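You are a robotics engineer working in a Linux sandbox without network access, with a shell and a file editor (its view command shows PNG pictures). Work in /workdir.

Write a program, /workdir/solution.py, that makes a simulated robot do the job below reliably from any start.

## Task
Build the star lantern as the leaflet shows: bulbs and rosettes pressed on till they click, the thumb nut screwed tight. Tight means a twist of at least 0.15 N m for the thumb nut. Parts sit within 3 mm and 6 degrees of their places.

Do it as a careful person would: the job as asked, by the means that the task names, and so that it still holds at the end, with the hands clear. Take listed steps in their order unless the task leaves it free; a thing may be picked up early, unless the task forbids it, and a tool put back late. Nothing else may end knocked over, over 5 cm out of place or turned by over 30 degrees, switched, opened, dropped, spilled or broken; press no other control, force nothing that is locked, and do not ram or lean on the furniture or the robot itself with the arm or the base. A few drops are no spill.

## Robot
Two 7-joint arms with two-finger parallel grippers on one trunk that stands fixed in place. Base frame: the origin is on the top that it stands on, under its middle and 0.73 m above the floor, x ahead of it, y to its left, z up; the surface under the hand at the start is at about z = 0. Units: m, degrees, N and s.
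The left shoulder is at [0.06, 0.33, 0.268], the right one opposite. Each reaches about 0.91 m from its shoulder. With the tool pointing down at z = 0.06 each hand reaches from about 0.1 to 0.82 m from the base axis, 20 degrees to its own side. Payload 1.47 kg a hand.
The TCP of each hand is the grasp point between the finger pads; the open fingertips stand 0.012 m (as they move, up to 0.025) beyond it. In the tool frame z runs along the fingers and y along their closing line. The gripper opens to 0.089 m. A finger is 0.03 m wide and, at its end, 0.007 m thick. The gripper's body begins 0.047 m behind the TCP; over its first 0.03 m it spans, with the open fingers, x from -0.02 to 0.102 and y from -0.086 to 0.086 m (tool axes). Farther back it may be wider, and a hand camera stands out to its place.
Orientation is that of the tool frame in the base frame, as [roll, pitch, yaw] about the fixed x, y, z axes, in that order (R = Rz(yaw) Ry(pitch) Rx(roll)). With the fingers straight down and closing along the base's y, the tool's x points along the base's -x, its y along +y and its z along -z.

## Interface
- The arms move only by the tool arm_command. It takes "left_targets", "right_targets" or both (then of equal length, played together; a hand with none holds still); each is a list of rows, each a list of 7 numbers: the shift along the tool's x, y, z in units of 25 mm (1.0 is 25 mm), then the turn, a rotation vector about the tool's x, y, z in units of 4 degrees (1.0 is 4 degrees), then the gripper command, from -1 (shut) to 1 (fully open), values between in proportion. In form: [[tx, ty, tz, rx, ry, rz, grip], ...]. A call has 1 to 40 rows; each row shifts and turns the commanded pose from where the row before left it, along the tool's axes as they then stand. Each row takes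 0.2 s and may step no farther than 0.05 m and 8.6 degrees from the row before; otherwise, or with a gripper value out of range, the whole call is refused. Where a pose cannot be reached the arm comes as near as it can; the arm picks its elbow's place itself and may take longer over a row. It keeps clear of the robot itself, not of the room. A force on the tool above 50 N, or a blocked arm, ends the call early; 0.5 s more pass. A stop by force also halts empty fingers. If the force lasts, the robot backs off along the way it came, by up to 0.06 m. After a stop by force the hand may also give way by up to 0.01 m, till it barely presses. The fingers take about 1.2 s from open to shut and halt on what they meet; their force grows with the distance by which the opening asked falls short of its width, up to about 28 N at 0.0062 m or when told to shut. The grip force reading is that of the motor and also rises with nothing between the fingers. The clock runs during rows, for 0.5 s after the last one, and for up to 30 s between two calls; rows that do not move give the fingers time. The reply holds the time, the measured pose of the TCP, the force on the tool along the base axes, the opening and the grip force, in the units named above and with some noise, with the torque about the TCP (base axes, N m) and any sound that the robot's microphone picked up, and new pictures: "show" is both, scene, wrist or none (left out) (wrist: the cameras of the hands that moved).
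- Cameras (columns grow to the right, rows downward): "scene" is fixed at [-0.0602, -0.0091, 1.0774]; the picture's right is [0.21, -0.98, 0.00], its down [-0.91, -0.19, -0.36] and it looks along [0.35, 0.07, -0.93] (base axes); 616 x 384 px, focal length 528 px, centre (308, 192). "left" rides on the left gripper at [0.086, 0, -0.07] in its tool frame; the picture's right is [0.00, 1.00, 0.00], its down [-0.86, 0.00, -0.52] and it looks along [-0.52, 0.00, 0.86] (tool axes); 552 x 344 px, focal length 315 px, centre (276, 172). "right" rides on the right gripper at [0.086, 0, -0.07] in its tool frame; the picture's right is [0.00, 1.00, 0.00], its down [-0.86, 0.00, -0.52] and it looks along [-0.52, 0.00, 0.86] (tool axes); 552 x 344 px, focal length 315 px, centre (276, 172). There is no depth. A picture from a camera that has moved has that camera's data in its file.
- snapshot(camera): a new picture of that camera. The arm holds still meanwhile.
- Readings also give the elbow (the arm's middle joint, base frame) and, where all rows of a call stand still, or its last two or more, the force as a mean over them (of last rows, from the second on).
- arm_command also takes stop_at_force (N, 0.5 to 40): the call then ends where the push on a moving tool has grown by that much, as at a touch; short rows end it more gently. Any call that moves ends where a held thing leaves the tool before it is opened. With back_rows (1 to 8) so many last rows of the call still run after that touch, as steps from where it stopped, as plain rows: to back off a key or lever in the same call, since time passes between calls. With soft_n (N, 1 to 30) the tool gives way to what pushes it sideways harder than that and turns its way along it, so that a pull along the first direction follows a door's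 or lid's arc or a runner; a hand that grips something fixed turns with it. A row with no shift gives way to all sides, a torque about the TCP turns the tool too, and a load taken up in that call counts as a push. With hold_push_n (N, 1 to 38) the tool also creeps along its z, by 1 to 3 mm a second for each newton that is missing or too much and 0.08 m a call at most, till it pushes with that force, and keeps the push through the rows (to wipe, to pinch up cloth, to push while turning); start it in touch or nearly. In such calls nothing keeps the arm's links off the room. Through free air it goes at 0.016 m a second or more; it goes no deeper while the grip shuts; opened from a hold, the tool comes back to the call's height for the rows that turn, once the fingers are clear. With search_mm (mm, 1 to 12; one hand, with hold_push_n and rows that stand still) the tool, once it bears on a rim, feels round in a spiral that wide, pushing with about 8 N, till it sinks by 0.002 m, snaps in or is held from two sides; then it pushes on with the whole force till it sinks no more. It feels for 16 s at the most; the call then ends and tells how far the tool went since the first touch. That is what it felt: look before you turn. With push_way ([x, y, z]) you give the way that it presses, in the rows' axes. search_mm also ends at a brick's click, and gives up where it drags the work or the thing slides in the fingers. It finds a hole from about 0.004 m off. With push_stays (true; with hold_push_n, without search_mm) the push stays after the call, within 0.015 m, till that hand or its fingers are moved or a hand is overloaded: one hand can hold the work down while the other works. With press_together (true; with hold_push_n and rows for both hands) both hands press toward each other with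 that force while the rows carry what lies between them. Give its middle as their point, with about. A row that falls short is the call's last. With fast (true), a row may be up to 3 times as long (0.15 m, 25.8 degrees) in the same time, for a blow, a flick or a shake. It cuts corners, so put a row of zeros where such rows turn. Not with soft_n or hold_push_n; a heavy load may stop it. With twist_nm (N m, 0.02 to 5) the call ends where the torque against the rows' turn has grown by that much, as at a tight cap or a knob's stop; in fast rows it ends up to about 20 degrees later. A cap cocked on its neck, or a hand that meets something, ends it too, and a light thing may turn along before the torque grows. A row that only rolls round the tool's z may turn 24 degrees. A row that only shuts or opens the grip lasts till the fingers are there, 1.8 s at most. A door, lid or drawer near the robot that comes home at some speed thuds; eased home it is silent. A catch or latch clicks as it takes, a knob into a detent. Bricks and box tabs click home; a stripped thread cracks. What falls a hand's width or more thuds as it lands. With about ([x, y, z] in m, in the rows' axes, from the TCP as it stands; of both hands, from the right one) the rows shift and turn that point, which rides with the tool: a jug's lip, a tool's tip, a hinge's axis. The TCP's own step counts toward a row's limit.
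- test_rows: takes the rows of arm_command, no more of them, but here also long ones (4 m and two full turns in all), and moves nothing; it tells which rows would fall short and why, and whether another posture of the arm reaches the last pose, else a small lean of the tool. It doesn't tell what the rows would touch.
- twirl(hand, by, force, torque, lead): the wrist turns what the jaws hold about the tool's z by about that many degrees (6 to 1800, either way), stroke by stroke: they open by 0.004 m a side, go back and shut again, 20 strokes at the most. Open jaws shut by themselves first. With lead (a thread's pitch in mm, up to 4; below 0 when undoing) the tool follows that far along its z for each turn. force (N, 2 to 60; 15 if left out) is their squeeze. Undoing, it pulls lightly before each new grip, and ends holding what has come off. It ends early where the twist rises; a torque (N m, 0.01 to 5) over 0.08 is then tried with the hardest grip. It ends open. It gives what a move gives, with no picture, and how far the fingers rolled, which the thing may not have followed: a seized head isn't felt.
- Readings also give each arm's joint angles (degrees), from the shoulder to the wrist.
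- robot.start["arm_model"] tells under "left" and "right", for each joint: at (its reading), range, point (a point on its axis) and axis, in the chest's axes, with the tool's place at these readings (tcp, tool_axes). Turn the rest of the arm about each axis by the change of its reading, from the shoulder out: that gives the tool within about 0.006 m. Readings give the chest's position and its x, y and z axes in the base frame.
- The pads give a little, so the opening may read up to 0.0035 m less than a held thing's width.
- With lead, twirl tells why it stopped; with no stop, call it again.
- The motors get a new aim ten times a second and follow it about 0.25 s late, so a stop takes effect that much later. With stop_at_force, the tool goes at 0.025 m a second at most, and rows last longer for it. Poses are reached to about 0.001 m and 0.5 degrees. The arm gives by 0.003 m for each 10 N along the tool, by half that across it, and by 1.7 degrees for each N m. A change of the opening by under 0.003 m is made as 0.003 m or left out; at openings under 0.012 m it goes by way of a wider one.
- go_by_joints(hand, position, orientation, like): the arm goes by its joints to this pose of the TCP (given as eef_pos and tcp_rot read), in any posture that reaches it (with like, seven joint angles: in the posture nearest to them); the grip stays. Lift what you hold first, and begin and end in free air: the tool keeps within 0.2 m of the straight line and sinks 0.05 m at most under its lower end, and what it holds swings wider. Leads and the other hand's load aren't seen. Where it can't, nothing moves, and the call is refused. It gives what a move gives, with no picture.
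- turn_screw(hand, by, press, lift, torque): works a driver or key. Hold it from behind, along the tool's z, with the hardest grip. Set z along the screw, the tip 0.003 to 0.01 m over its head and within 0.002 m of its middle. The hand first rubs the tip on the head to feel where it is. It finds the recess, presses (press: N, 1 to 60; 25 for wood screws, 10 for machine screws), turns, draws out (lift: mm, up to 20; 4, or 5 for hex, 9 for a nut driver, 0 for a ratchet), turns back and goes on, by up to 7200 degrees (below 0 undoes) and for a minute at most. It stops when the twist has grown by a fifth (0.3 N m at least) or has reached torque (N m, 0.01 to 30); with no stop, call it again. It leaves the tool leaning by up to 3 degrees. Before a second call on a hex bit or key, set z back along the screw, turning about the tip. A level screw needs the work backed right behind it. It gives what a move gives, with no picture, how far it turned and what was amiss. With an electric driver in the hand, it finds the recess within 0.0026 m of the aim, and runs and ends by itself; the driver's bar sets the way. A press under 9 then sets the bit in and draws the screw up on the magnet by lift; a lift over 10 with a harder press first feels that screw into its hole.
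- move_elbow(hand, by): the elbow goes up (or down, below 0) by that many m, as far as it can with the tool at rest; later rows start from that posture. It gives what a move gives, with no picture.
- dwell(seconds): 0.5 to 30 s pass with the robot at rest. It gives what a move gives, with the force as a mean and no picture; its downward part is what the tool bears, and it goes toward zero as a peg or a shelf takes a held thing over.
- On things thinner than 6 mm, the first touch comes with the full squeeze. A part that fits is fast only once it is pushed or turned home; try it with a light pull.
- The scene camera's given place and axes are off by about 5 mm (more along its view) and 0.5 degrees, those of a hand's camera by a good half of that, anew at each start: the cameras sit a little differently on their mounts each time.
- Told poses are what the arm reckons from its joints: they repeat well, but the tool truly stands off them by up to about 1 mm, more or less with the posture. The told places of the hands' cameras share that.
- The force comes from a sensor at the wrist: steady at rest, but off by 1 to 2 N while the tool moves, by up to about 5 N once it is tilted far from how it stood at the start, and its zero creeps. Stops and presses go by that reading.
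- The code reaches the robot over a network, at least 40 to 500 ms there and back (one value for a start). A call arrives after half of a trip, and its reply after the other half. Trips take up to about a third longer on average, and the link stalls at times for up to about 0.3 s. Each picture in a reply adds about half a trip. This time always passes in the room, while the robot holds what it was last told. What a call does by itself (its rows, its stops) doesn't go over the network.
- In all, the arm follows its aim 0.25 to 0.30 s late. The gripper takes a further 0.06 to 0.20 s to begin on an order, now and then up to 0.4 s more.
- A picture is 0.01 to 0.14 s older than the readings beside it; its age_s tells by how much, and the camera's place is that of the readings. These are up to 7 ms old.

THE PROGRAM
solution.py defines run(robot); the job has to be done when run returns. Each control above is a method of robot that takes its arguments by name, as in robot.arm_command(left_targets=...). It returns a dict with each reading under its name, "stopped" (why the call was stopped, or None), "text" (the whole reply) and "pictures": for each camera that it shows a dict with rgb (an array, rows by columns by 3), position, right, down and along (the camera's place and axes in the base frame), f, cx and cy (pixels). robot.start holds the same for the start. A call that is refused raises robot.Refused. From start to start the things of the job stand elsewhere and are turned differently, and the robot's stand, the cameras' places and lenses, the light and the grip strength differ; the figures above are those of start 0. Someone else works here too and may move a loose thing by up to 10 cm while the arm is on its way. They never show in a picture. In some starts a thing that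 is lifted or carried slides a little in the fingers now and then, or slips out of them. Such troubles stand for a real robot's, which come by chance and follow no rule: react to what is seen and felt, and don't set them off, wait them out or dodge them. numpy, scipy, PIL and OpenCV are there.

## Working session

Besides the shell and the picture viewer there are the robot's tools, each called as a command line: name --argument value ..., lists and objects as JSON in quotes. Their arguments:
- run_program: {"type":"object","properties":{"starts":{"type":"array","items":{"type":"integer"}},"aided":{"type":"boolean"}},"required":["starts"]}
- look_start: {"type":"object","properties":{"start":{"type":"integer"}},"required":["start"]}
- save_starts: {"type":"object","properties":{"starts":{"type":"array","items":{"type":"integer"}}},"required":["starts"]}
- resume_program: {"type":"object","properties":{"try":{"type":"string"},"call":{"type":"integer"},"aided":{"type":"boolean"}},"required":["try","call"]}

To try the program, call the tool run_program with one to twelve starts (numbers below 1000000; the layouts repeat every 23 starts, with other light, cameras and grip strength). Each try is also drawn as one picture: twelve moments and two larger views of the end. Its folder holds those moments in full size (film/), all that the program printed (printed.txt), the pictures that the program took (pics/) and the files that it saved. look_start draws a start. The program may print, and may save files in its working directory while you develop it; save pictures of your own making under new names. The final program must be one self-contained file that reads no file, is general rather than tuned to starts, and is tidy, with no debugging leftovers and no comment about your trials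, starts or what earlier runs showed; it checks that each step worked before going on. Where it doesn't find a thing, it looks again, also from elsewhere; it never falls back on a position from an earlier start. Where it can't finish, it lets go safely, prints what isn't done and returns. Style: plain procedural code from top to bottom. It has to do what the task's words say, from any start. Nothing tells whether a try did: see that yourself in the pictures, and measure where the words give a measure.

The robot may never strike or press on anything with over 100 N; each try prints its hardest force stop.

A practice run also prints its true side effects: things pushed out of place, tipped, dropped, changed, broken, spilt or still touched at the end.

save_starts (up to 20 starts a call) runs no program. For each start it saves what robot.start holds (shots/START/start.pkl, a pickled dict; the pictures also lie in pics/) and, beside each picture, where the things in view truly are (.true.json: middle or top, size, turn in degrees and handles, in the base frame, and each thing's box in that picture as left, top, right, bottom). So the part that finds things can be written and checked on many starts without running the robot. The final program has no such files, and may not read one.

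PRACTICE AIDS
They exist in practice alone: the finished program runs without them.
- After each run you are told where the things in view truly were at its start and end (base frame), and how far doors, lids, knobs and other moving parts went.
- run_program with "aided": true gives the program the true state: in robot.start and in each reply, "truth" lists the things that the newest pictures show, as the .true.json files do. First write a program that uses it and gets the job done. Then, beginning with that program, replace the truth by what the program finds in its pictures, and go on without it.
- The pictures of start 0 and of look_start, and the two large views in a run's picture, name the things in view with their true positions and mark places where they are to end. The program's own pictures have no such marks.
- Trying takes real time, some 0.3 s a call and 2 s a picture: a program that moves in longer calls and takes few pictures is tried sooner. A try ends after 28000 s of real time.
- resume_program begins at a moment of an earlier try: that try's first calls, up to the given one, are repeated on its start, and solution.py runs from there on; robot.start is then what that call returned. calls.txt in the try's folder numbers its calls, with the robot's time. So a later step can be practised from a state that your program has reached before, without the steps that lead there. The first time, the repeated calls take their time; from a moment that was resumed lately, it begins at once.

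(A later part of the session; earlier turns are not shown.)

```bash
cd /workdir && cat src/2_arm.py
```

```text
# ---------------------------------------------------------------- the arms' kinematics

def tool_pose(hand):
    reply = LINK['reply']
    return np.array(reply[hand + '_eef_pos']), Rot.from_euler('xyz', reply[hand + '_tcp_rot'], degrees=True).as_matrix()


def load_pose(hand):
    """Where the held part is now, going by where it sat in the fingers when they took it."""
    (p, R), load = tool_pose(hand), ARM[hand]['load']
    axes = R @ load['axes']
    if axes[2, 2] > 0.99:
        return np.r_[p + R @ load['at'], Rot.from_matrix(axes).as_euler('ZYX', degrees=True)]
    return np.r_[p + R @ load['at'], bearing(axes[:, 1]) - 90, np.degrees(np.arctan2(-axes[2, 0], axes[2, 2])), 0]


def joints(hand):
    return np.array(LINK['reply'][hand + '_joint angles'])


def wrist_angle(hand):
    """The last joint's angle, counted about the tool's z."""
    return joints(hand)[6] * np.sign(ARM[hand]['axes'][6] @ ARM[hand]['tool axes'][:, 2])


def tip_length(opening):
    """How far the fingertips stand beyond the TCP; they swing on links as the jaws move."""
    return np.sqrt(0.0547 ** 2 - (opening / 2 - 0.0094) ** 2) - 0.0297


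def forward(hand, q):
    """For each row of joint angles: the TCP, the tool's axes, and each joint's point and axis."""
    arm, q = ARM[hand], np.atleast_2d(q)
    R, shift = np.tile(np.eye(3), (len(q), 1, 1)), np.zeros((len(q), 3))
    points, axes = [], []
    for j in range(7):
        points.append(R @ arm['points'][j] + shift)
        axes.append(R @ arm['axes'][j])
        R = R @ Rot.from_rotvec(np.outer(q[:, j] - arm['at'][j], arm['axes'][j]), degrees=True).as_matrix()
        shift = points[-1] - R @ arm['points'][j]
    return R @ arm['tcp'] + shift, R @ arm['tool axes'], np.stack(points, 1), np.stack(axes, 1)


def postures(hand, p, R, seed=None):
    """Elbow-up joint angles for many tool poses at once, and which of the poses they reach."""
    arm = ARM[hand]
    low, high = arm['range'][:, 0] + 5, arm['range'][:, 1] - 5
    if seed is None:
        seed = np.tile([0., 10, 0, 115, 0, 55, 0], (len(p), 1))
        seed[:, 0] = arm['axes'][0, 2] * bearing(p - 0.2 * R[:, :, 2] - arm['points'][0])
        _, start, _, axes = forward(hand, seed)
        seed[:, 6] = axes[:, 6, 2] * wrap(bearing(R[:, :, 1]) - bearing(start[:, :, 1]))
    q = seed
    for i in range(50):
        q = np.clip(q, low, high)
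        tcp, tool, points, axes = forward(hand, q)
        miss = np.hstack([p - tcp, 0.25 * Rot.from_matrix(R @ tool.transpose(0, 2, 1)).as_rotvec()])
        J = np.concatenate([np.cross(axes, tcp[:, None] - points), 0.25 * axes], 2)
        pull = np.radians(np.clip(q, low + 10, high - 10) - q * [1, 1, 1.3, 1, 1, 1, 1]) * (0.3 if i < 35 else 0)
        rest = miss - np.einsum('nji,nj->ni', J, pull)
        step = pull + (J @ np.linalg.solve(J.transpose(0, 2, 1) @ J + 2e-4 * np.eye(6), rest[..., None]))[..., 0]
        q = q + np.degrees(step / np.maximum(1, np.abs(step).max(1, keepdims=True) / 0.3))
    return np.clip(q, low, high), np.linalg.norm(miss, axis=1) < 5e-4


def body_balls(hand, q, opening, load=None):
    """Balls that fill the arm from the shoulder to the fingertips: their centres for each posture, and their radii."""
    tcp, tool, points, axes = forward(hand, q)
    shoulder, elbow, wrist = points[:, 1], points[:, 3], points[:, 5]
    _, out2, upper, out4, fore, out6, _ = -SIDE[hand] * axes.transpose(1, 0, 2)
    balls = [(shoulder, 0.06), (shoulder - 0.07 * UP, 0.055), (shoulder + 0.075 * out2, 0.06),
             (shoulder + 0.075 * out2 + 0.07 * upper, 0.05), (shoulder + 0.03 * out2 + 0.13 * upper, 0.06),
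             (shoulder + 0.2 * upper, 0.05), (elbow, 0.058), (elbow - 0.065 * out4, 0.055),
             (wrist - 0.27 * fore - 0.06 * out4, 0.05), (wrist - 0.22 * fore - 0.02 * out4, 0.052),
             (wrist - 0.16 * fore, 0.046), (wrist - 0.1 * fore + 0.015 * out6, 0.046),
             (wrist - 0.05 * fore + 0.055 * out6, 0.035), (wrist + 0.055 * out6, 0.045), (wrist, 0.048)]
    half, tip = opening / 2, tip_length(opening)
    finger = [(0, 0.02, -0.1, 0.038), (0, 0.03, -0.068, 0.027), (0, half + 0.025, -0.06, 0.022),
              (0, half + 0.02, tip - 0.064, 0.02)]
    finger += [(x, half + 0.0065, tip - z, 0.009) for x in (-0.009, 0.009) for z in (0.04, 0.025)]
    finger += [(x, half + 0.0035, tip - z, 0.0045) for x in (-0.0115, 0, 0.0115) for z in (0.013, 0.005)]
    hand_balls = [(0, 0, -0.25, 0.048), (0, 0, -0.19, 0.045), (0, 0, -0.135, 0.042), (0.06, 0, -0.1, 0.018), (*CAMERA_AT, 0.026)]
    hand_balls += [(x, side * y, z, r) for x, y, z, r in finger for side in (1, -1)]
    if load:
        length, radius, height = shape(load['kind']).max(0)
        hand_balls += [(*load['at'] + load['axes'] @ [x * (length - radius), 0, height / 2], radius + 0.004) for x in (-0.5, 1)]
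    balls += [(tcp + tool @ ball[:3], ball[3]) for ball in hand_balls]
    return np.stack([centre for centre, _ in balls], 1), np.array([radius for _, radius in balls])


def posts_of(kind, pose):
    """Upright cylinders (x, y, radius, top) that cover a part."""
    if kind == 'star point':
        body = [(x, 0.0205 - 0.36 * x, KINDS[kind]['body']) for x in (-0.014, 0.002, 0.016, 0.028, 0.038, 0.046, 0.052)]
        fin = [(x, 0.006, KINDS[kind]['top']) for x in (-0.007, 0, 0.007)]
        return [(*placed(pose, [x, 0, 0])[:2], radius, pose[2] + top) for x, radius, top in body + fin]
    body = placed(pose, shape(kind))
    centre = (body.max(0) + body.min(0))[:2] / 2
    return [(*centre, np.linalg.norm(body[:, :2] - centre, axis=1).max(), body[:, 2].max())]


def posts(ignore=None):
    """Upright cylinders for everything known to stand on the table."""
    found = [(0, 0, 0.05, 0.11), (-0.07, 0, 0.045, 0.11)]
    for arm in ARM.values():
        found += [(*arm['points'][0, :2], 0.064, 0.012), (*arm['points'][0, :2], 0.055, 0.22)]
    if SCENE['frame'] is not None:
        found.append((*SCENE['frame'][:2], 0.005, STUD_TOP))
    for part in SCENE['loose']:
        found += posts_of(part['kind'], part['pose']) if part is not ignore else []
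    for kind, number in SCENE['filled']:
        found += posts_of(kind, seat_pose(kind, number)) if (kind, number) != ignore else []
    return np.array(found + [(*thing, 0.035) for thing in SCENE['others']])


def room_to_robot(hand, balls, other_posture):
    """For each posture, the room between the arm and its own shoulder, the other arm and the camera mast."""
    centres, radii = balls
    own = np.linalg.norm(centres[:, 12:, None] - centres[:, None, :6], axis=3) - radii[:6] - radii[12:, None] - 0.005
    fixed, sizes = body_balls(OTHER[hand], other_posture, ARM[OTHER[hand]]['opening'])
    mast = np.linspace([0, 0, 0.1], [-0.17, 0, 0.8], 15)
    fixed, sizes = np.vstack([fixed[0], mast]), np.r_[sizes + 0.01, [0.035] * 14, 0.15]
    rest = np.linalg.norm(centres[:, :, None] - fixed, axis=3) - sizes - radii[:, None]
    return np.minimum(own.min((1, 2)), rest.min((1, 2)))


def room_to_bases(tcp, tool):
    """For each tool pose, how much nearer to an arm's base the robot would let it come. It reckons with the jaws wide open."""
    hand = np.array([(0, side * y, z, r) for y, z, r in ((0.0336, 0.0127, 0.0234), (0.06, -0.066, 0.0285)) for side in (1, -1)]
                    + [(*CAMERA_AT, 0.027)])
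    centres, gaps = tcp[:, None] + hand[:, :3] @ tool.transpose(0, 2, 1), []
    for arm in ARM.values():
        for ahead, low, high, radius in ((0.016, 0.049, 0.079, 0.06), (-0.025, 0.049, 0.079, 0.063), (0.004, 0.145, 0.25, 0.056)):
            nearest = np.r_[arm['points'][0, :2] + [ahead, 0], 0] + np.clip(centres[..., 2:], low, high) * UP
            gaps.append(np.linalg.norm(centres - nearest, axis=2) - radius - hand[:, 3])
    return np.min(gaps, (0, 2))


def base_cost(room):
    """What speaks against a pose with this much room to the bases."""
    return np.interp(room, [-0.002, 0.004, 0.03], [4, 0.7, 0], left=np.inf)


def room_to_things(balls, ignore=None):
    """For each posture, the room between the arm and the table, the things on it and the wall."""
    centres, radii = balls[0][:, 6:], balls[1][6:]
    gaps = [centres[..., 2] + np.where(radii > 0.01, -0.008, 1)]
    standing = posts(ignore)
    aside = np.linalg.norm(centres[:, :, None, :2] - standing[:, :2], axis=3) - standing[:, 2]
    gaps.append(np.hypot(np.maximum(aside, 0), np.maximum(centres[..., 2:] - standing[:, 3], 0)).min(2))
    if SCENE['leaflet'] is not None:
        axes = turned(SCENE['leaflet'][3])
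        behind, across, height = np.moveaxis((centres - SCENE['leaflet'][:3]) @ axes, 2, 0)
        slope = np.arctan2(LEAFLET_HEIGHT, LEAFLET_LEAN)
        before = np.maximum(height * np.cos(slope) - behind * np.sin(slope), height - LEAFLET_HEIGHT)
        gaps.append(np.hypot(np.maximum(before, 0), np.maximum(np.abs(across) - LEAFLET_WIDTH / 2, 0)) - 0.004)
        gaps.append(LEAFLET_LEAN + 0.01 - behind)
        ring = np.linalg.norm(centres[..., :2] - SCENE['frame'][:2], axis=2) - FRAME_RADIUS
        gaps.append(np.hypot(np.maximum(ring, 0), np.maximum(height - 0.02, 0)) + (radii < 0.01))
    return (np.min(gaps, 0) - radii).min(1)


def room_to_neighbours(balls, places=()):
    """For each posture, the room to other work, which may stand tall to either side of the kit's area and these places."""
    centres, radii = balls[0][:, 6:], balls[1][6:]
    if SCENE['leaflet'] is None:
        return np.ones(len(centres))
    sideways = toward(SCENE['leaflet'][3] + 90)
    across, spread = centres @ sideways, np.array([*SCENE['area'], *places]) @ sideways[:2]
    return (np.maximum(np.minimum(across - min(spread), max(spread) - across) + 0.11, centres[..., 2] - 0.29) - radii).min(1)


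# ---------------------------------------------------------------- moving

def send(hand, rows, **options):
    """Plays rows of (shift, turn) in the tool's axes, with the hand's present opening."""
    grip = float(np.clip(2 * ARM[hand]['opening'] / FULL_OPENING - 1, -1, 1))
    rows = [(np.asarray(row) / [0.025, 0.025, 0.025, 4, 4, 4]).tolist() + [grip] for row in rows]
    return received(hand, LINK['robot'].arm_command(**{hand + '_targets': rows}, **options))


def received(hand, reply):
    LINK['reply'] = reply
    LINK['clicks'] += any(line.startswith('heard') and ('snap' in line or 'click' in line) for line in reply['text'].split('\n'))
    if reply['stopped'] or np.linalg.norm(tool_pose(hand)[0] - ARM[hand]['aim'][0]) > 0.004 + 0.001 * np.linalg.norm(felt(hand)):
        ARM[hand]['aim'] = tool_pose(hand)
    return reply


def glide(hand, p, R=None, step=0.03, **options):
    """Moves the tool along a straight line. True if it arrives."""
    start, axes = ARM[hand]['aim']
    R = axes if R is None else R
    turn = Rot.from_matrix(axes.T @ R).as_rotvec(degrees=True)
    count = min(int(max(np.linalg.norm(p - start) / step, np.linalg.norm(turn) / 5)) + 1, 40)
    rows = [np.r_[(p - start) @ axes @ Rot.from_rotvec(turn * i / count, degrees=True).as_matrix(), turn] / count
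            for i in range(count)]
    ARM[hand]['aim'] = p, R
    reply = send(hand, rows, **options)
    return not reply['stopped'] and np.linalg.norm(tool_pose(hand)[0] - p) < 0.004


def roll(hand, angle, step, lead=0, **options):
    """Turns the tool about its own axis, advancing by `lead` for each full turn."""
    p, R = ARM[hand]['aim']
    count = int(abs(angle) / step) + 1
    ARM[hand]['aim'] = p + R[:, 2] * lead * angle / 360, R @ turned(angle)
    return send(hand, [np.array([0, 0, lead / 360, 0, 0, 1]) * angle / count] * count, **options)


def rise(hand, height=TRAVEL_HEIGHT):
    p = ARM[hand]['aim'][0]
    return p[2] > height - 0.002 or glide(hand, np.r_[p[:2], height], step=0.015)


def felt(hand):
    return np.array(LINK['reply'][hand + '_contact_force'])


def give(hand):
    """How the tool yields to each newton that it bears down with: outward as well as upward."""
    return 0.00042 * (UP + 0.45 * toward(bearing(ARM[hand]['aim'][0] - ARM[hand]['points'][0])))


def push(hand, force, step=0.003):
    """One move towards bearing down with this force and with none sideways."""
    now = felt(hand)
    glide(hand, ARM[hand]['aim'][0] + (now[2] - force) * give(hand) + 0.00022 * now * [1, 1, 0], step=step)


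def ease_off(hand):
    """Takes all load off the tool."""
    for _ in range(8):
        if abs(felt(hand)[2]) > 2.5 or np.linalg.norm(felt(hand)) > 5:
            push(hand, -np.sign(felt(hand)[2]))
    ARM[hand]['aim'] = tool_pose(hand)


def set_opening(hand, opening):
    """Moves the jaws and returns the width at which they end."""
    if opening != ARM[hand]['opening']:
        ARM[hand]['opening'] = opening
        send(hand, np.zeros((1, 6)))
    return LINK['reply'][hand + '_width']


def swing(hand, q):
    """Goes to a posture by the joints, in free air, and backs off if it is stopped. True if it arrives."""
    (p,), (R,), _, _ = forward(hand, q)
    before = joints(hand)
    orientation = Rot.from_matrix(R).as_euler('xyz', degrees=True)
    try:
        reply = LINK['robot'].go_by_joints(hand=hand, position=p.tolist(), orientation=orientation.tolist(), like=q.tolist())
    except LINK['robot'].Refused:
        return False
    ARM[hand]['aim'] = p, R
    if received(hand, reply)['stopped']:
        back = before - joints(hand)
        (p,), (R,), _, _ = forward(hand, joints(hand) + back * 6 / max(np.abs(back).max(), 6))
        glide(hand, p, R, step=0.01)
    return not reply['stopped'] and np.linalg.norm(tool_pose(hand)[0] - p) < 0.01


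def travel(hand, q):
    """Goes to a posture on a clear way, over raised postures if need be. True if it arrives."""
    now = joints(hand)
    if np.abs(q - now).max() < 10 and np.ptp(forward(hand, [now, q])[0], axis=0).max() < 0.003:
        return True
    first, last = (np.array([end[0], -20, 0, 112, 0, 88, end[6]]) for end in (now, q))
    arches = [[(now + q) / 2 * (1 - lift) + (first + last) / 2 * lift, q] for lift in (0.25, 0.5, 1)]
    raised = np.array([0, -10, 0, 0, 0, 0, 0])
    tucked = [np.array([end[0], -52, 0, 150, 0, 104, end[6]]) for end in (now, q)]
    sidesteps = [[]] + [[now + step] for step in 12 * np.vstack([np.eye(6, 7), -np.eye(6, 7)])]
    detours = [[*sidestep, *tucked[:count], q] for sidestep in sidesteps for count in range(3)]
    for route in ([q], *arches, [last, q], [first, q], [first, last, q], [now + raised, first, last, q + raised, q], *detours):
        way = np.vstack([np.linspace(a, b, 20) for a, b in zip([now] + route, route)])
        balls = body_balls(hand, way, LINK['reply'][hand + '_width'], ARM[hand]['load'])
        rooms = np.minimum(room_to_things(balls), room_to_robot(hand, balls, joints(OTHER[hand]))), room_to_neighbours(balls)
        clear = all(room.min() > min(0.012, *room[[0, -1]]) - 0.002 for room in rooms)
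        height = forward(hand, way)[0][:, 2]
        if clear and height.min() > min(TRAVEL_HEIGHT - 0.01, *height[[0, -1]]) - 0.005:
            return all(swing(hand, posture) for posture in route)
    return False


def parking_posture(hand, outward):
    """The arm folded high over its base and turned `outward` from straight ahead."""
    return np.array([ARM[hand]['axes'][0, 2] * SIDE[hand] * outward, -38, 0, 120, 0, 98, 0])


def ranked(plans, ignore=None):
    """The plans that the arms can follow with room to spare, best first.

    A plan has a hand, an opening, a cost, tool poses that are joined by straight lines and, if it grips a part, that part's pose.
    """
    usable = []
    for hand, opening in sorted({(plan['hand'], plan['opening']) for plan in plans}):
        mine = [plan for plan in plans if (plan['hand'], plan['opening']) == (hand, opening)]
        path, reached = [], True
        for stage in zip(*[plan['poses'] for plan in mine]):
            q, ok = postures(hand, np.array([p for p, _ in stage]), np.array([R for _, R in stage]), path[-1] if path else None)
            path.append(q)
            reached &= ok & (np.abs(q - path[0]).max(1) < 60)
        path = np.array(path)
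        to_limit = np.minimum(path - ARM[hand]['range'][:, 0], ARM[hand]['range'][:, 1] - path).min((0, 2))
        strain = np.maximum(0, 1 - to_limit / 25) + np.maximum(0, 1 - path[..., 5].min(0) / 20)
        strain += np.abs(path[..., 2]).max(0) / 40 + np.abs(path[0] - joints(hand)).max(1) / 600
        balls = body_balls(hand, path.reshape(-1, 7), opening)
        parkings = [parking_posture(OTHER[hand], outward) for outward in (55, 20, 130)]
        strain += base_cost(room_to_bases(*forward(hand, path.reshape(-1, 7))[:2]).reshape(len(path), -1).min(0))
        strain += np.maximum(0, 1.5 - room_to_neighbours(balls) / 0.02).reshape(len(path), -1).max(0)
        places = [plan['pose'][:2] for plan in mine if 'pose' in plan]
        rooms = [np.minimum(room_to_things(balls, ignore), room_to_neighbours(balls, places))]
        rooms += [room_to_robot(hand, balls, parked) for parked in parkings]
        rooms = np.reshape(rooms, (len(rooms), len(path), -1)).min(1)
        crowding = np.where(rooms > 0, 1.5 * np.maximum(0, 1 - rooms / 0.02) + np.maximum(0, 1 - rooms / 0.004), np.inf)
        bother = crowding[1:] + [[0.1 * i + 0.2 * (np.abs(parked - joints(OTHER[hand])).max() > 5)] for i, parked in enumerate(parkings)]
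        cost = strain + crowding[0] + bother.min(0)
        usable += [dict(mine[i], q=path[0, i], parked=parkings[bother[:, i].argmin()], cost=mine[i]['cost'] + cost[i])
                   for i in np.flatnonzero(reached & np.isfinite(cost))]
    return sorted(usable, key=lambda plan: plan['cost'])


def in_reach(hand, poses):
    """Asks the robot whether straight lines through these poses can be followed."""
    rows, grip = [], 2 * ARM[hand]['opening'] / FULL_OPENING - 1
    for (start, axes), (p, R) in zip([ARM[hand]['aim']] + poses, poses):
        turn = Rot.from_matrix(axes.T @ R).as_rotvec(degrees=True)
        rows.append(np.r_[(p - start) @ axes / 0.025, turn / 4, grip].tolist())
    return 'fall short' not in LINK['robot'].test_rows(**{hand + '_targets': rows})['text']


def begin(plans, ignore=None):
    """Parks the idle arm and takes the other to the first pose of the best plan that works. Returns that plan or None."""
    tried = []
    for plan in ranked(plans, ignore):
        hand = plan['hand']
        if len(tried) > 15 or any(hand == old['hand'] and np.abs(plan['q'] - old['q']).max() < 12 for old in tried):
            continue
        tried.append(plan)
        if ARM[hand]['load'] is None:
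            set_opening(hand, plan['opening'])
        parked = travel(OTHER[hand], plan['parked']) or (travel(hand, parking_posture(hand, 0)) and travel(OTHER[hand], plan['parked']))
        if parked and travel(hand, plan['q']) and in_reach(hand, plan['poses']):
            return plan
    return None
```

```bash
cd /workdir && cat src/3_vision.py
```

```text
# ---------------------------------------------------------------- pictures

def camera(view):
    """The camera's corrected place and axes (rows: right, down, along)."""
    fix = ARM[view['hand']]['camera fix']
    return view['place'] + fix[:3] @ view['axes'], Rot.from_rotvec(fix[3:], degrees=True).as_matrix() @ view['axes']


def project(view, points):
    place, axes = camera(view)
    seen = (points - place) @ axes.T
    return view['f'] * seen[..., :2] / np.maximum(seen[..., 2:], 0.01) + view['centre']


def on_plane(view, pixels, height):
    place, axes = camera(view)
    flat = (pixels - view['centre']) / view['f']
    rays = flat @ axes[:2] + axes[2]
    return place + rays * (height - place[2]) / np.minimum(rays[..., 2:], -0.01)


def sample(image, pixels, smooth=cv2.INTER_LINEAR):
    """The image's values at these pixels, 0 outside it."""
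    grid = np.clip(pixels, -1e4, 1e4).astype(np.float32).reshape(-1, pixels.shape[-2], 2)
    return cv2.remap(image, grid, None, smooth).reshape(pixels.shape[:-1] + image.shape[2:])


def hull(pixels):
    return cv2.convexHull(np.asarray(pixels, np.float32))[:, 0]


def paint(mask, pixels, value):
    cv2.fillConvexPoly(mask, np.round(hull(pixels)).astype(np.int32), value)


def make_view(hand, reply):
    """A hand camera's picture with its colour classes and the mask of what the fingers leave free."""
    picture = reply['pictures'][hand]
    axes = Rot.from_matrix([picture['right'], picture['down'], picture['along']]).as_matrix()
    view = dict(hand=hand, place=np.array(picture['position']), axes=axes, f=picture['f'],
                centre=np.array([picture['cx'], picture['cy']]) - 0.5)
    rgb = cv2.GaussianBlur(picture['rgb'].astype(np.float32), (0, 0), 0.7) + 1
    coarse = rgb[::4, ::4].reshape(-1, 3)
    tints = coarse / coarse.mean(1, keepdims=True)
    spread = np.ptp(tints, axis=1)
    view['rgb'] = rgb = rgb / np.median(tints[spread <= max(0.25, spread.min())], 0)
    view['grey'] = rgb.mean(2)
    hue, saturation, value = cv2.split(cv2.cvtColor(rgb, cv2.COLOR_RGB2HSV))
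    vivid = saturation * value / (value + 10)
    view['green'] = np.float32((hue > 85) & (hue < 175) & (vivid > 0.2))
    view['dull green'] = np.float32((hue > 62) & (hue < 175) & (vivid > 0.09) & (value < 190))
    view['glass'] = np.float32((hue > 42) & (hue < 100) & (vivid > 0.1) & (vivid < 0.4)) * (1 - view['dull green'])
    view['red'] = np.float32(((hue < 20) | (hue > 330)) & (vivid > 0.24))
    view['gold'] = np.float32((hue >= 20) & (hue < 68) & (vivid > 0.33))
    view['blue'] = np.float32((hue > 200) & (hue < 250) & (vivid > 0.45))
    view['coloured'] = view['green'] + view['red'] + view['gold']
    view['red'] = np.maximum(view['red'], view['gold'] * cv2.dilate(view['red'], np.ones((7, 7))))  # with its gold trim

    p, R = tool_pose(hand)
    half = reply[hand + '_width'] / 2
    tip = tip_length(2 * half)
    free = np.ones(hue.shape, np.float32)
    for side in (1, -1):
        for x, thick, end in ((0.0155, 0.0075, tip), (0.0155, 0.014, tip - 0.016), (0.019, 0.04, tip - 0.046)):
            box = np.array([(a, side * b, c) for a in (-x, x) for b in (half, half + thick) for c in (-0.05, end)])
            paint(free, project(view, p + box @ R.T), 0)
    view['free'] = cv2.erode(free, np.ones((5, 5)), borderValue=0)
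    view['held'] = [(ARM[hand]['load']['kind'], load_pose(hand))] if ARM[hand]['load'] else []
    return view


def find_edges(view, colour, pixels, normals, reach):
    """Where, along each normal, a thing of this colour ends. Returns the edges, which were found and which are in sight."""
    steps = np.arange(-reach - 2.5, reach + 2.6, 0.5)
    spots = pixels[:, None] + steps[:, None] * normals[:, None]
    rgb, free = sample(view['rgb'], spots, cv2.INTER_CUBIC), sample(view['free'], spots) > 0.99
    change = np.linalg.norm(rgb[:, 5:-3] - rgb[:, 3:-5], axis=2)
    if colour == 'white':
        grey, plain = rgb.mean(2), sample(view['coloured'], spots) < 0.1
        gate = (grey[:, :-8] > 1.15 * grey[:, 8:]) & plain[:, :-8] & plain[:, 8:]
    else:
        member = sample(view[colour], spots)
        gate = member[:, :-8] - member[:, 8:] > 0.4
    before, here, after = change[:, :-2], change[:, 1:-1], change[:, 2:]
    strength = here * ((gate & free[:, :-8] & free[:, 8:])[:, 1:-1] & (here >= before) & (here >= after))
    best = np.arange(len(pixels)), strength.argmax(1)
    bend = np.minimum(before[best] - 2 * here[best] + after[best], -1e-6)
    offset = steps[best[1] + 5] + np.clip(0.25 * (before[best] - after[best]) / bend, -0.5, 0.5)
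    middle = len(steps) // 2
    return pixels + offset[:, None] * normals, strength[best] > 4, free[:, middle - 5] & free[:, middle + 5]


def image_normals(view, points, along, outward):
    """Unit normals in the picture for edges that run `along`, on their `outward` side."""
    pixels = project(view, points)
    normals = (project(view, points + 1e-4 * along) - pixels)[:, ::-1] * [1, -1]
    normals /= np.linalg.norm(normals, axis=1, keepdims=True) + 1e-12
    return normals * np.sign(np.sum((project(view, points + 1e-4 * outward) - pixels) * normals, 1, keepdims=True))


def covered(view, frame, more=()):
    """The mask of what the held part, the parts on the frame and any more (kind, pose) hide, with a margin."""
    mask = np.zeros_like(view['free'])
    for kind, pose in [*[(kind, seat_pose(kind, number, frame)) for kind, number in SCENE['filled']], *view['held'], *more]:
        for piece in pieces(kind):
            paint(mask, project(view, placed(pose, piece)), 1)
    return cv2.dilate(mask, np.ones((7, 7)))


def outline(view, kind, pose):
    """The edges that the thing makes in this view, as (colour inside, points in its own axes, normals in the picture)."""
    R = turned(*pose[3:])
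    if kind == 'frame':
        points, outward = frame_outline()
        world = placed(pose, points)
        normals = image_normals(view, world, np.cross(UP, outward) @ R.T, outward @ R.T)
        wall = np.sum((project(view, world - PLATE_TOP * UP) - project(view, world)) * normals, 1)
        sharp = ((wall < 0.3) | (wall > 3.5)) & (sample(covered(view, pose), project(view, world)) == 0)
        return [('white', points[sharp], normals[sharp])]
    body = shape(kind)
    pixels = project(view, placed(pose, body))
    order = cv2.convexHull(pixels.astype(np.float32), returnPoints=False)[:, 0]
    following = np.roll(order, -1)
    sides = pixels[following] - pixels[order]
    lengths = np.linalg.norm(sides, axis=1)
    where = np.interp((np.arange(90) + 0.5) / 90, np.r_[0, lengths.cumsum()] / lengths.sum(), np.arange(len(order) + 1))
    i, share = where.astype(int), where[:, None] % 1
    points = body[order[i]] * (1 - share) + body[following[i]] * share
    normals = (sides / lengths[:, None])[i, ::-1] * [1, -1]
    if kind == 'bulb':
        radial = toward(np.arange(0, 360, 8))
        seam = KINDS[kind]['width'] / 2 * radial + SOCKET_LENGTH * UP
        sight = (camera(view)[0] - pose[:3]) @ R
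        front = radial @ sight > 0.15 * np.linalg.norm(sight)
        across = image_normals(view, placed(pose, seam), np.cross(UP, radial) @ R.T, R[:, 2])
        socket, glass = points[:, 2] < SOCKET_LENGTH - 0.0005, points[:, 2] > SOCKET_LENGTH + 0.001
        groups = [('green', points[socket], normals[socket]), ('green', seam[front], across[front]),
                  ('white', points[glass], normals[glass])]
        return [group for group in groups if len(group[1])]
    return [(KINDS[kind]['colour'], points, normals)]


def fit(views, kind, guess, doubt, reach=10, camera_doubt=None):
    """Fits a thing's outline to the pictures' edges; `doubt` tells how unsure each number of the guessed pose is.

    With `camera_doubt` the camera's correction is fitted too. Returns the pose and the share of the outline that fits.
    """
    arm = ARM[views[0]['hand']]
    x = np.zeros(6 if camera_doubt is None else 12)

    def misses(x, matches):
        if camera_doubt is not None:
            arm['camera fix'] = x[6:] * camera_doubt
        pose = guess + x[:6] * doubt
        return np.concatenate([np.sum((project(view, placed(pose, points)) - edges) * normals, 1)
                               for view, points, edges, normals in matches])

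    def costs(x, matches, scale):
        miss = misses(x, matches)
        return np.r_[np.sign(miss) * np.sqrt(np.log1p((miss / scale) ** 2)) * scale, 0.7 * x]

    for span in (reach, reach, 5, 3, 2):
        matches, in_sight, pose = [], 0, guess + x[:6] * doubt
        for view in views:
            for colour, points, normals in outline(view, kind, pose):
                edges, found, visible = find_edges(view, colour, project(view, placed(pose, points)), normals, span)
                matches.append((view, points[found], edges[found], normals[found]))
                in_sight += np.sum(visible | found)
        x = least_squares(costs, x, args=(matches, span / 4), max_nfev=15).x
    return guess + x[:6] * doubt, np.sum(np.abs(misses(x, matches)) < 1.2) / max(in_sight, 20)


def contrast(view, points, outward, step):
    """How much brighter the picture is just inside these edge points than just outside; 0 where they are hidden."""
    inside, outside = project(view, points - step * outward), project(view, points + step * outward)
    ratio = np.log((sample(view['grey'], inside) + 1) / (sample(view['grey'], outside) + 1))
    return np.clip(ratio, -0.35, 0.35) * (sample(view['free'], inside) * sample(view['free'], outside) > 0.99)


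def find_frame(views):
    """The frame's pose from the view that shows it best, or None."""
    cell = 0.002
    radius = cell * np.hypot(*np.mgrid[-64:65, -64:65])
    ring, around = np.abs(radius - 0.110) < 0.004, np.abs(radius - 0.122) < 0.004
    template = np.float32(ring / ring.sum() - around / around.sum())
    x, y = np.mgrid[0:0.8:cell, -0.55:0.55:cell]
    plane = np.stack([x, y, 0 * x + PLATE_TOP], -1)
    points, outward = frame_outline()
    eye = toward(np.arange(-90, 91, 15))
    angles = np.arange(0, 360, 1.5)
    turns = np.array([turned(a).T for a in angles])
    best, best_score = None, 0
    for view in views:
        pixels = project(view, plane)
        seen = sample(view['free'], pixels) > 0.99
        white = np.log(sample(view['rgb'].min(2), pixels) + 1)
        raised = np.clip(cv2.morphologyEx(np.where(seen, white, 6), cv2.MORPH_TOPHAT, np.ones((13, 13))), 0, 0.3) * seen
        response = cv2.filter2D(np.float32(raised), -1, template)
        centre = plane[np.unravel_index(response.argmax(), response.shape)] - PLATE_TOP * UP
        if response.max() < 0.08:
            continue
        spokes = np.abs(contrast(view, centre + points @ turns, outward @ turns, 0.003)).mean(1)
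        hanger = centre + (0.012 * eye + [0.121, 0, PLATE_TOP]) @ turns
        hanger = np.max([contrast(v, hanger, eye @ turns, 0.004).mean(1) for v in views], 0)
        guess = np.array([*centre, angles[np.argmax(spokes + 0.2 * hanger)], 0, 0])
        pose, share = fit([view], 'frame', guess, np.array([0.01, 0.01, 0.003, 3, 0, 0]), reach=5)
        if share > 0.35 and share * response.max() > best_score:
            best, best_score = pose, share * response.max()
    return best


def find_leaflet(views):
    """The pose of the middle of the leaflet's lower edge, its x axis pointing behind it, or None."""
    half, t = LEAFLET_WIDTH / 2, np.linspace(0.03, 0.97, 16)[:, None]
    rise, across = np.array([LEAFLET_LEAN, 0, LEAFLET_HEIGHT]), np.array([0., 1, 0])
    points = np.vstack([(2 * t - 1) * half * across, half * across + t * rise / 2, -half * across + t * rise / 2])
    outward = np.repeat([-rise / np.linalg.norm(rise), across, -across], len(t), 0)
    best, score = np.r_[SCENE['frame'][:2] + [0.2, 0], 0], 0
    for spans, counts, step in (((0.15, 0.25, 24), (26, 35, 17), 0.01), ((0.012, 0.016, 3), (9, 9, 9), 0.004)):
        grid = np.meshgrid(*[np.linspace(-s, s, n) for s, n in zip(spans, counts)])
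        trials = best + np.stack(grid, -1).reshape(-1, 3)
        turns = Rot.from_euler('z', -trials[:, 2:], degrees=True).as_matrix()
        edges, normals = points @ turns + (trials * [1, 1, 0])[:, None], outward @ turns
        scores = sum(contrast(view, edges, normals, step).mean(1) for view in views)
        best, score = trials[scores.argmax()], scores.max()
    return np.array([best[0], best[1], 0, best[2], 0, 0]) if score > 0.25 else None


def open_table(view):
    """The mask of where loose parts can be seen."""
    mask = view['free'].copy()
    section = ((-0.005, 0), (LEAFLET_DEPTH, 0), (LEAFLET_LEAN, LEAFLET_HEIGHT + 0.005))
    wedge = [(x, side * (LEAFLET_WIDTH / 2 + 0.003), z) for x, z in section for side in (1, -1)]
    paint(mask, project(view, placed(SCENE['leaflet'], wedge)), 0)
    return mask * (1 - covered(view, SCENE['frame']))


def middle_of(polygon):
    m = cv2.moments(polygon)
    return np.array([m['m10'], m['m01']]) / max(m['m00'], 1e-9)


def blobs(view, colour, table):
    """The convex outlines of this colour's patches that lie wholly in sight."""
    mask = cv2.morphologyEx(view[colour], cv2.MORPH_CLOSE, np.ones((3, 3)) if view['place'][2] > 0.3 else np.ones((7, 7)))
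    contours, _ = cv2.findContours(np.uint8(mask * table), cv2.RETR_EXTERNAL, cv2.CHAIN_APPROX_NONE)
    inner = cv2.erode(table, np.ones((3, 3)), borderValue=0)
    whole = [c[:, 0] for c in contours if len(c) >= 8 and inner[c[:, 0, 1], c[:, 0, 0]].mean() > 0.85]
    return [hull(np.vstack([c + d for d in ((0.3, 0), (-0.3, 0), (0, 0.3), (0, -0.3))])) for c in whole]


def match_blob(view, kind, blob):
    """The resting pose in which a part of this kind looks most like the blob, and how alike they are (0 to 1)."""
    body, centre, area = shape(kind), middle_of(blob), cv2.contourArea(blob)
    best, best_score = None, 0
    for yaw in range(0, 360, 6 if kind == 'star point' else 360):
        pose = np.array([0., 0, 0, yaw, 0, 0])
        middle = placed(pose, body).mean(0)
        spot = on_plane(view, centre, middle[2])
        pose[:3] += spot - middle
        pose[:3] += spot - on_plane(view, middle_of(hull(project(view, placed(pose, body)))), middle[2])
        drawn = hull(project(view, placed(pose, body)))
        if not 0.3 < area / max(cv2.contourArea(drawn), 1) < 2.5:
            break
        shared = min(cv2.intersectConvexConvex(drawn, blob)[0], area, cv2.contourArea(drawn))
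        score = shared / (area + cv2.contourArea(drawn) - shared)
        if score > best_score:
            best, best_score = pose, score
    return best, best_score


def match_bulb(view, pixel, table):
    """The pose in which a drawn bulb, standing or lying, looks most like the picture near this pixel, and how alike they are."""
    spot, halves = on_plane(view, pixel, 0.008), list(zip(pieces('bulb'), ((-0.7, 0.7), (0.5, 0))))
    cell = 0.0008 * view['f'] / ((spot - view['place']) @ view['axes'][2])
    grid = pixel + cell * np.stack(np.mgrid[-32:33, -32:33][::-1], -1)
    red, green, _ = np.moveaxis(np.log(sample(view['rgb'], grid) + 3), 2, 0)
    seen = sample(table, grid) > 0.99
    if seen.mean() < 0.7:
        return None, 0
    patch = np.dstack([np.clip(1.5 * (red - np.median(red[seen])), -0.7, 0.5) * seen, np.clip(1.5 * (green - red), -0.7, 0.7) * seen])
    radius = KINDS['bulb']['width'] / 2
    best, best_score = None, 0
    for rest in [(0, 0, 0, 0)] + [(radius, yaw, 90, 0) for yaw in range(0, 360, 12)]:
        pose = np.array([0, 0, *rest], float)
        pose[:2] = (spot - placed(pose, BULB_LENGTH / 2 * UP))[:2]
        glass_nearer = (view['place'] - spot) @ turned(*pose[3:])[:, 2] > 0
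        drawn = np.zeros((45, 45, 2), np.float32)
        for half, shade in halves if glass_nearer else halves[::-1]:
            paint(drawn, (project(view, placed(pose, half)) - pixel) / cell + 22, shade)
        likeness = cv2.matchTemplate(patch, cv2.GaussianBlur(drawn, (0, 0), 1 + 0.6 / cell), cv2.TM_CCOEFF_NORMED)
        _, score, _, corner = cv2.minMaxLoc(likeness)
        if score > best_score:
            pose[:3] += on_plane(view, pixel + cell * (np.array(corner) - 10), 0.008) - spot
            best, best_score = pose, score
    return best, best_score


def find_bulbs(view, table):
    """The bulbs in a view, looked for at green patches and at pale spots of their size."""
    size = view['f'] * KINDS['bulb']['width'] / view['place'][2]
    pale = cv2.morphologyEx(np.log(view['grey']), cv2.MORPH_TOPHAT, np.ones((int(2 * size), int(2 * size)))) > 0.25
    bulbs = []
    for mask, least, convincing in ((view['green'], 0.08, 0.7), (pale, 0.15, 0.82)):
        _, _, stats, middles = cv2.connectedComponentsWithStats(np.uint8(mask * table))
        for (_, _, width, height, area), pixel in zip(stats[1:], middles[1:]):
            if area > least * size ** 2 and max(width, height) < 2.2 * size and in_range(view, pixel):
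                pose, score = match_bulb(view, pixel, table)
                if score > 0.5:
                    bulbs.append(dict(kind='bulb', pose=pose, score=score, sure=score > convincing))
    bulbs.sort(key=lambda bulb: -bulb['score'] - bulb['sure'])
    return [bulb for i, bulb in enumerate(bulbs) if all(apart(bulb['pose'], better['pose']) > 0.012 for better in bulbs[:i])]


def in_range(view, pixel):
    """Whether the table at this pixel is seen steeply enough to judge."""
    return apart(on_plane(view, pixel, 0.01), view['place']) < view['place'][2] + 0.11


def find_parts(view):
    """The kit's parts in a view, as dicts, and other coloured things, as (x, y, radius)."""
    table, parts, others = open_table(view), [], []
    for colour in ('red', 'green', 'gold', 'blue'):
        for blob in blobs(view, colour, table):
            centre = on_plane(view, middle_of(blob), 0.01)
            radius = np.linalg.norm(on_plane(view, blob, 0.01) - centre, axis=1).max()
            if radius < (0.014 if colour == 'green' else 0.009):
                continue
            paint(table, blob, 0)
            kinds = [kind for kind in KINDS if kind != 'bulb' and KINDS[kind]['colour'] == colour]
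            kind, pose, score = max([(kind, *match_blob(view, kind, blob)) for kind in kinds], key=lambda m: m[2], default=(0, 0, 0))
            if in_range(view, middle_of(blob)) and score > 0.72:
                parts.append(dict(kind=kind, pose=pose, score=score, sure=True))
            elif in_range(view, middle_of(blob)) and 0.016 < radius < 0.045:
                others.append((*centre[:2], radius))
    return parts + find_bulbs(view, table), others


def draw(canvas, body, top, top_in_front):
    """Draws a part from its pieces' pixels: 1 where its coloured body shows and 2 where its top does."""
    for pixels, label in ((body, 1), (top, 2)) if top_in_front else ((top, 2), (body, 1)):
        paint(canvas, pixels, label)
    return canvas


def shows(view, kind, pose):
    """Whether the picture has the part's colour where an upright part in this pose would be seen."""
    drawn = draw(np.zeros_like(view['free']), *[project(view, placed(pose, piece)) for piece in pieces(kind)], kind == 'bulb')
    expected = (drawn == 1) * view['free']
    return np.sum(expected * view[KINDS[kind]['colour']]) >= 0.2 * expected.sum()


def unexplained(view):
    """The mask of where no known part is seen."""
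    return open_table(view) * (1 - covered(view, SCENE['frame'], [(part['kind'], part['pose']) for part in SCENE['loose']]))


def colours(view, kind):
    """The masks of the colours that this kind's body and top have."""
    body, top = view[KINDS[kind]['colour']], view['glass'] if kind == 'bulb' else cv2.medianBlur(view['gold'], 5)
    return body * (1 - top) if kind == 'star point' else body, top


def stray_patches(view, kind):
    """The middles of the patches that have this kind's colours and about its size, and belong to no known part."""
    body, top = colours(view, kind)
    mask = cv2.morphologyEx(cv2.medianBlur(np.maximum(body, top), 3), cv2.MORPH_CLOSE, np.ones((5, 5))) * unexplained(view)
    count, labels, stats, middles = cv2.connectedComponentsWithStats(np.uint8(mask))
    depths = (on_plane(view, middles, 0.015) - view['place']) @ view['axes'][2]
    sizes = stats[:, 4] * (depths / view['f']) ** 2 / cv2.contourArea(hull(shape(kind)[:, :2]))
    return [middles[i] for i in range(1, count) if 0.25 < sizes[i] < 3 and body[labels == i].mean() > 0.05 and in_range(view, middles[i])]


def locate_stray(views, kind, spot):
    """The point near this spot at which the lines of sight to a stray part meet, or None."""
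    lines = []
    for view in views:
        near = [point for point in on_plane(view, np.reshape(stray_patches(view, kind), (-1, 2)), 0.015) if apart(point, spot) < 0.05]
        if near:
            point = min(near, key=lambda point: apart(point, spot))
            sight = point - camera(view)[0]
            lines.append((np.eye(3) - np.outer(sight, sight) / (sight @ sight), point))
    if len(lines) < 2:
        return None
    return np.linalg.lstsq(np.vstack([across for across, _ in lines]), np.hstack([across @ point for across, point in lines]), rcond=None)[0]


def match_stray(views, kind, centre):
    """The pose, however it is tumbled, in which a part near this centre explains the pictures best, and how well (up to 1)."""
    body, top = pieces(kind)
    middle, size = 0.45 * shape(kind).max(0) * UP, np.ptp(shape(kind), axis=0).max()
    crops = []
    for view in views:
        pixel, cell = project(view, centre), size / 40 * view['f'] / ((centre - view['place']) @ view['axes'][2])
        grid = pixel + cell * np.stack(np.mgrid[-40:41, -40:41][::-1], -1)
        masks = np.array([sample(mask, grid) for mask in colours(view, kind)])
        crops.append((view, pixel, cell, (3 * masks - masks.max(0) - 1) * sample(unexplained(view), grid)))
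    most = sum(np.maximum(rewards.max(0), 0).sum() for *_, rewards in crops)

    def mismatch(x, turn):
        R = (Rot.from_rotvec(x[3:]) * turn).as_matrix()
        foot, reward = centre + x[:3] * size / 2 - R @ middle, 0
        points = foot + np.vstack([body, top]) @ R.T
        for view, pixel, cell, rewards in crops:
            pixels = (project(view, points) - pixel) / cell + 40
            in_front = (view['place'] - foot) @ R[:, 2] > KINDS[kind]['body']
            drawn = draw(np.zeros((81, 81), np.uint8), pixels[:len(body)], pixels[len(body):], in_front)
            reward += rewards[0][drawn == 1].sum() + rewards[1][drawn == 2].sum()
        return 1 - reward / max(most, 1) + 15 * max(-0.001 - points[:, 2].min(), 0)

    turns = [Rot.from_euler('ZYZ', [yaw, lean, spin], degrees=True) for lean in range(0, 181, 18)
             for yaw in np.arange(0, 360, 20 / max(np.sin(np.radians(lean)), 0.01))
             for spin in range(0, 360, 24 if kind == 'star point' else 360)]
    turns.sort(key=lambda turn: mismatch(np.zeros(6), turn))
    options = dict(initial_simplex=0.2 * np.eye(7, 6) - 0.03, maxfev=300)
    best, turn = min([(minimize(mismatch, np.zeros(6), (turn,), 'Nelder-Mead', options=options), turn) for turn in turns[:8]],
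                     key=lambda found: found[0].fun)
    turn = Rot.from_rotvec(best.x[3:]) * turn
    return np.r_[centre + best.x[:3] * size / 2 - turn.apply(middle), turn.as_euler('ZYX', degrees=True)], 1 - best.fun


def right_way_round(views, pose):
    """The stray thumb nut's pose, turned end over end if the pictures show its dark hole at the other end."""
    height, votes = shape('thumb nut')[:, 2].max(), 0
    for view in views:
        sight = view['place'] - placed(pose, height / 2 * UP)
        facing = sight @ turned(*pose[3:])[:, 2] / np.linalg.norm(sight)
        middle, rim = (sample(view['grey'], project(view, placed(pose, radius * toward(np.arange(0, 360, 30)) + (facing > 0) * height * UP)))
                       for radius in (0.002, 0.0085))
        votes += facing ** 3 * (-2 if middle.min() < 0.6 * np.percentile(rim, 25) else 1)
    flipped = Rot.from_matrix(turned(*pose[3:]) @ turned(0, 180))
    return pose if votes > 0 else np.r_[placed(pose, height * UP), flipped.as_euler('ZYX', degrees=True)]
```

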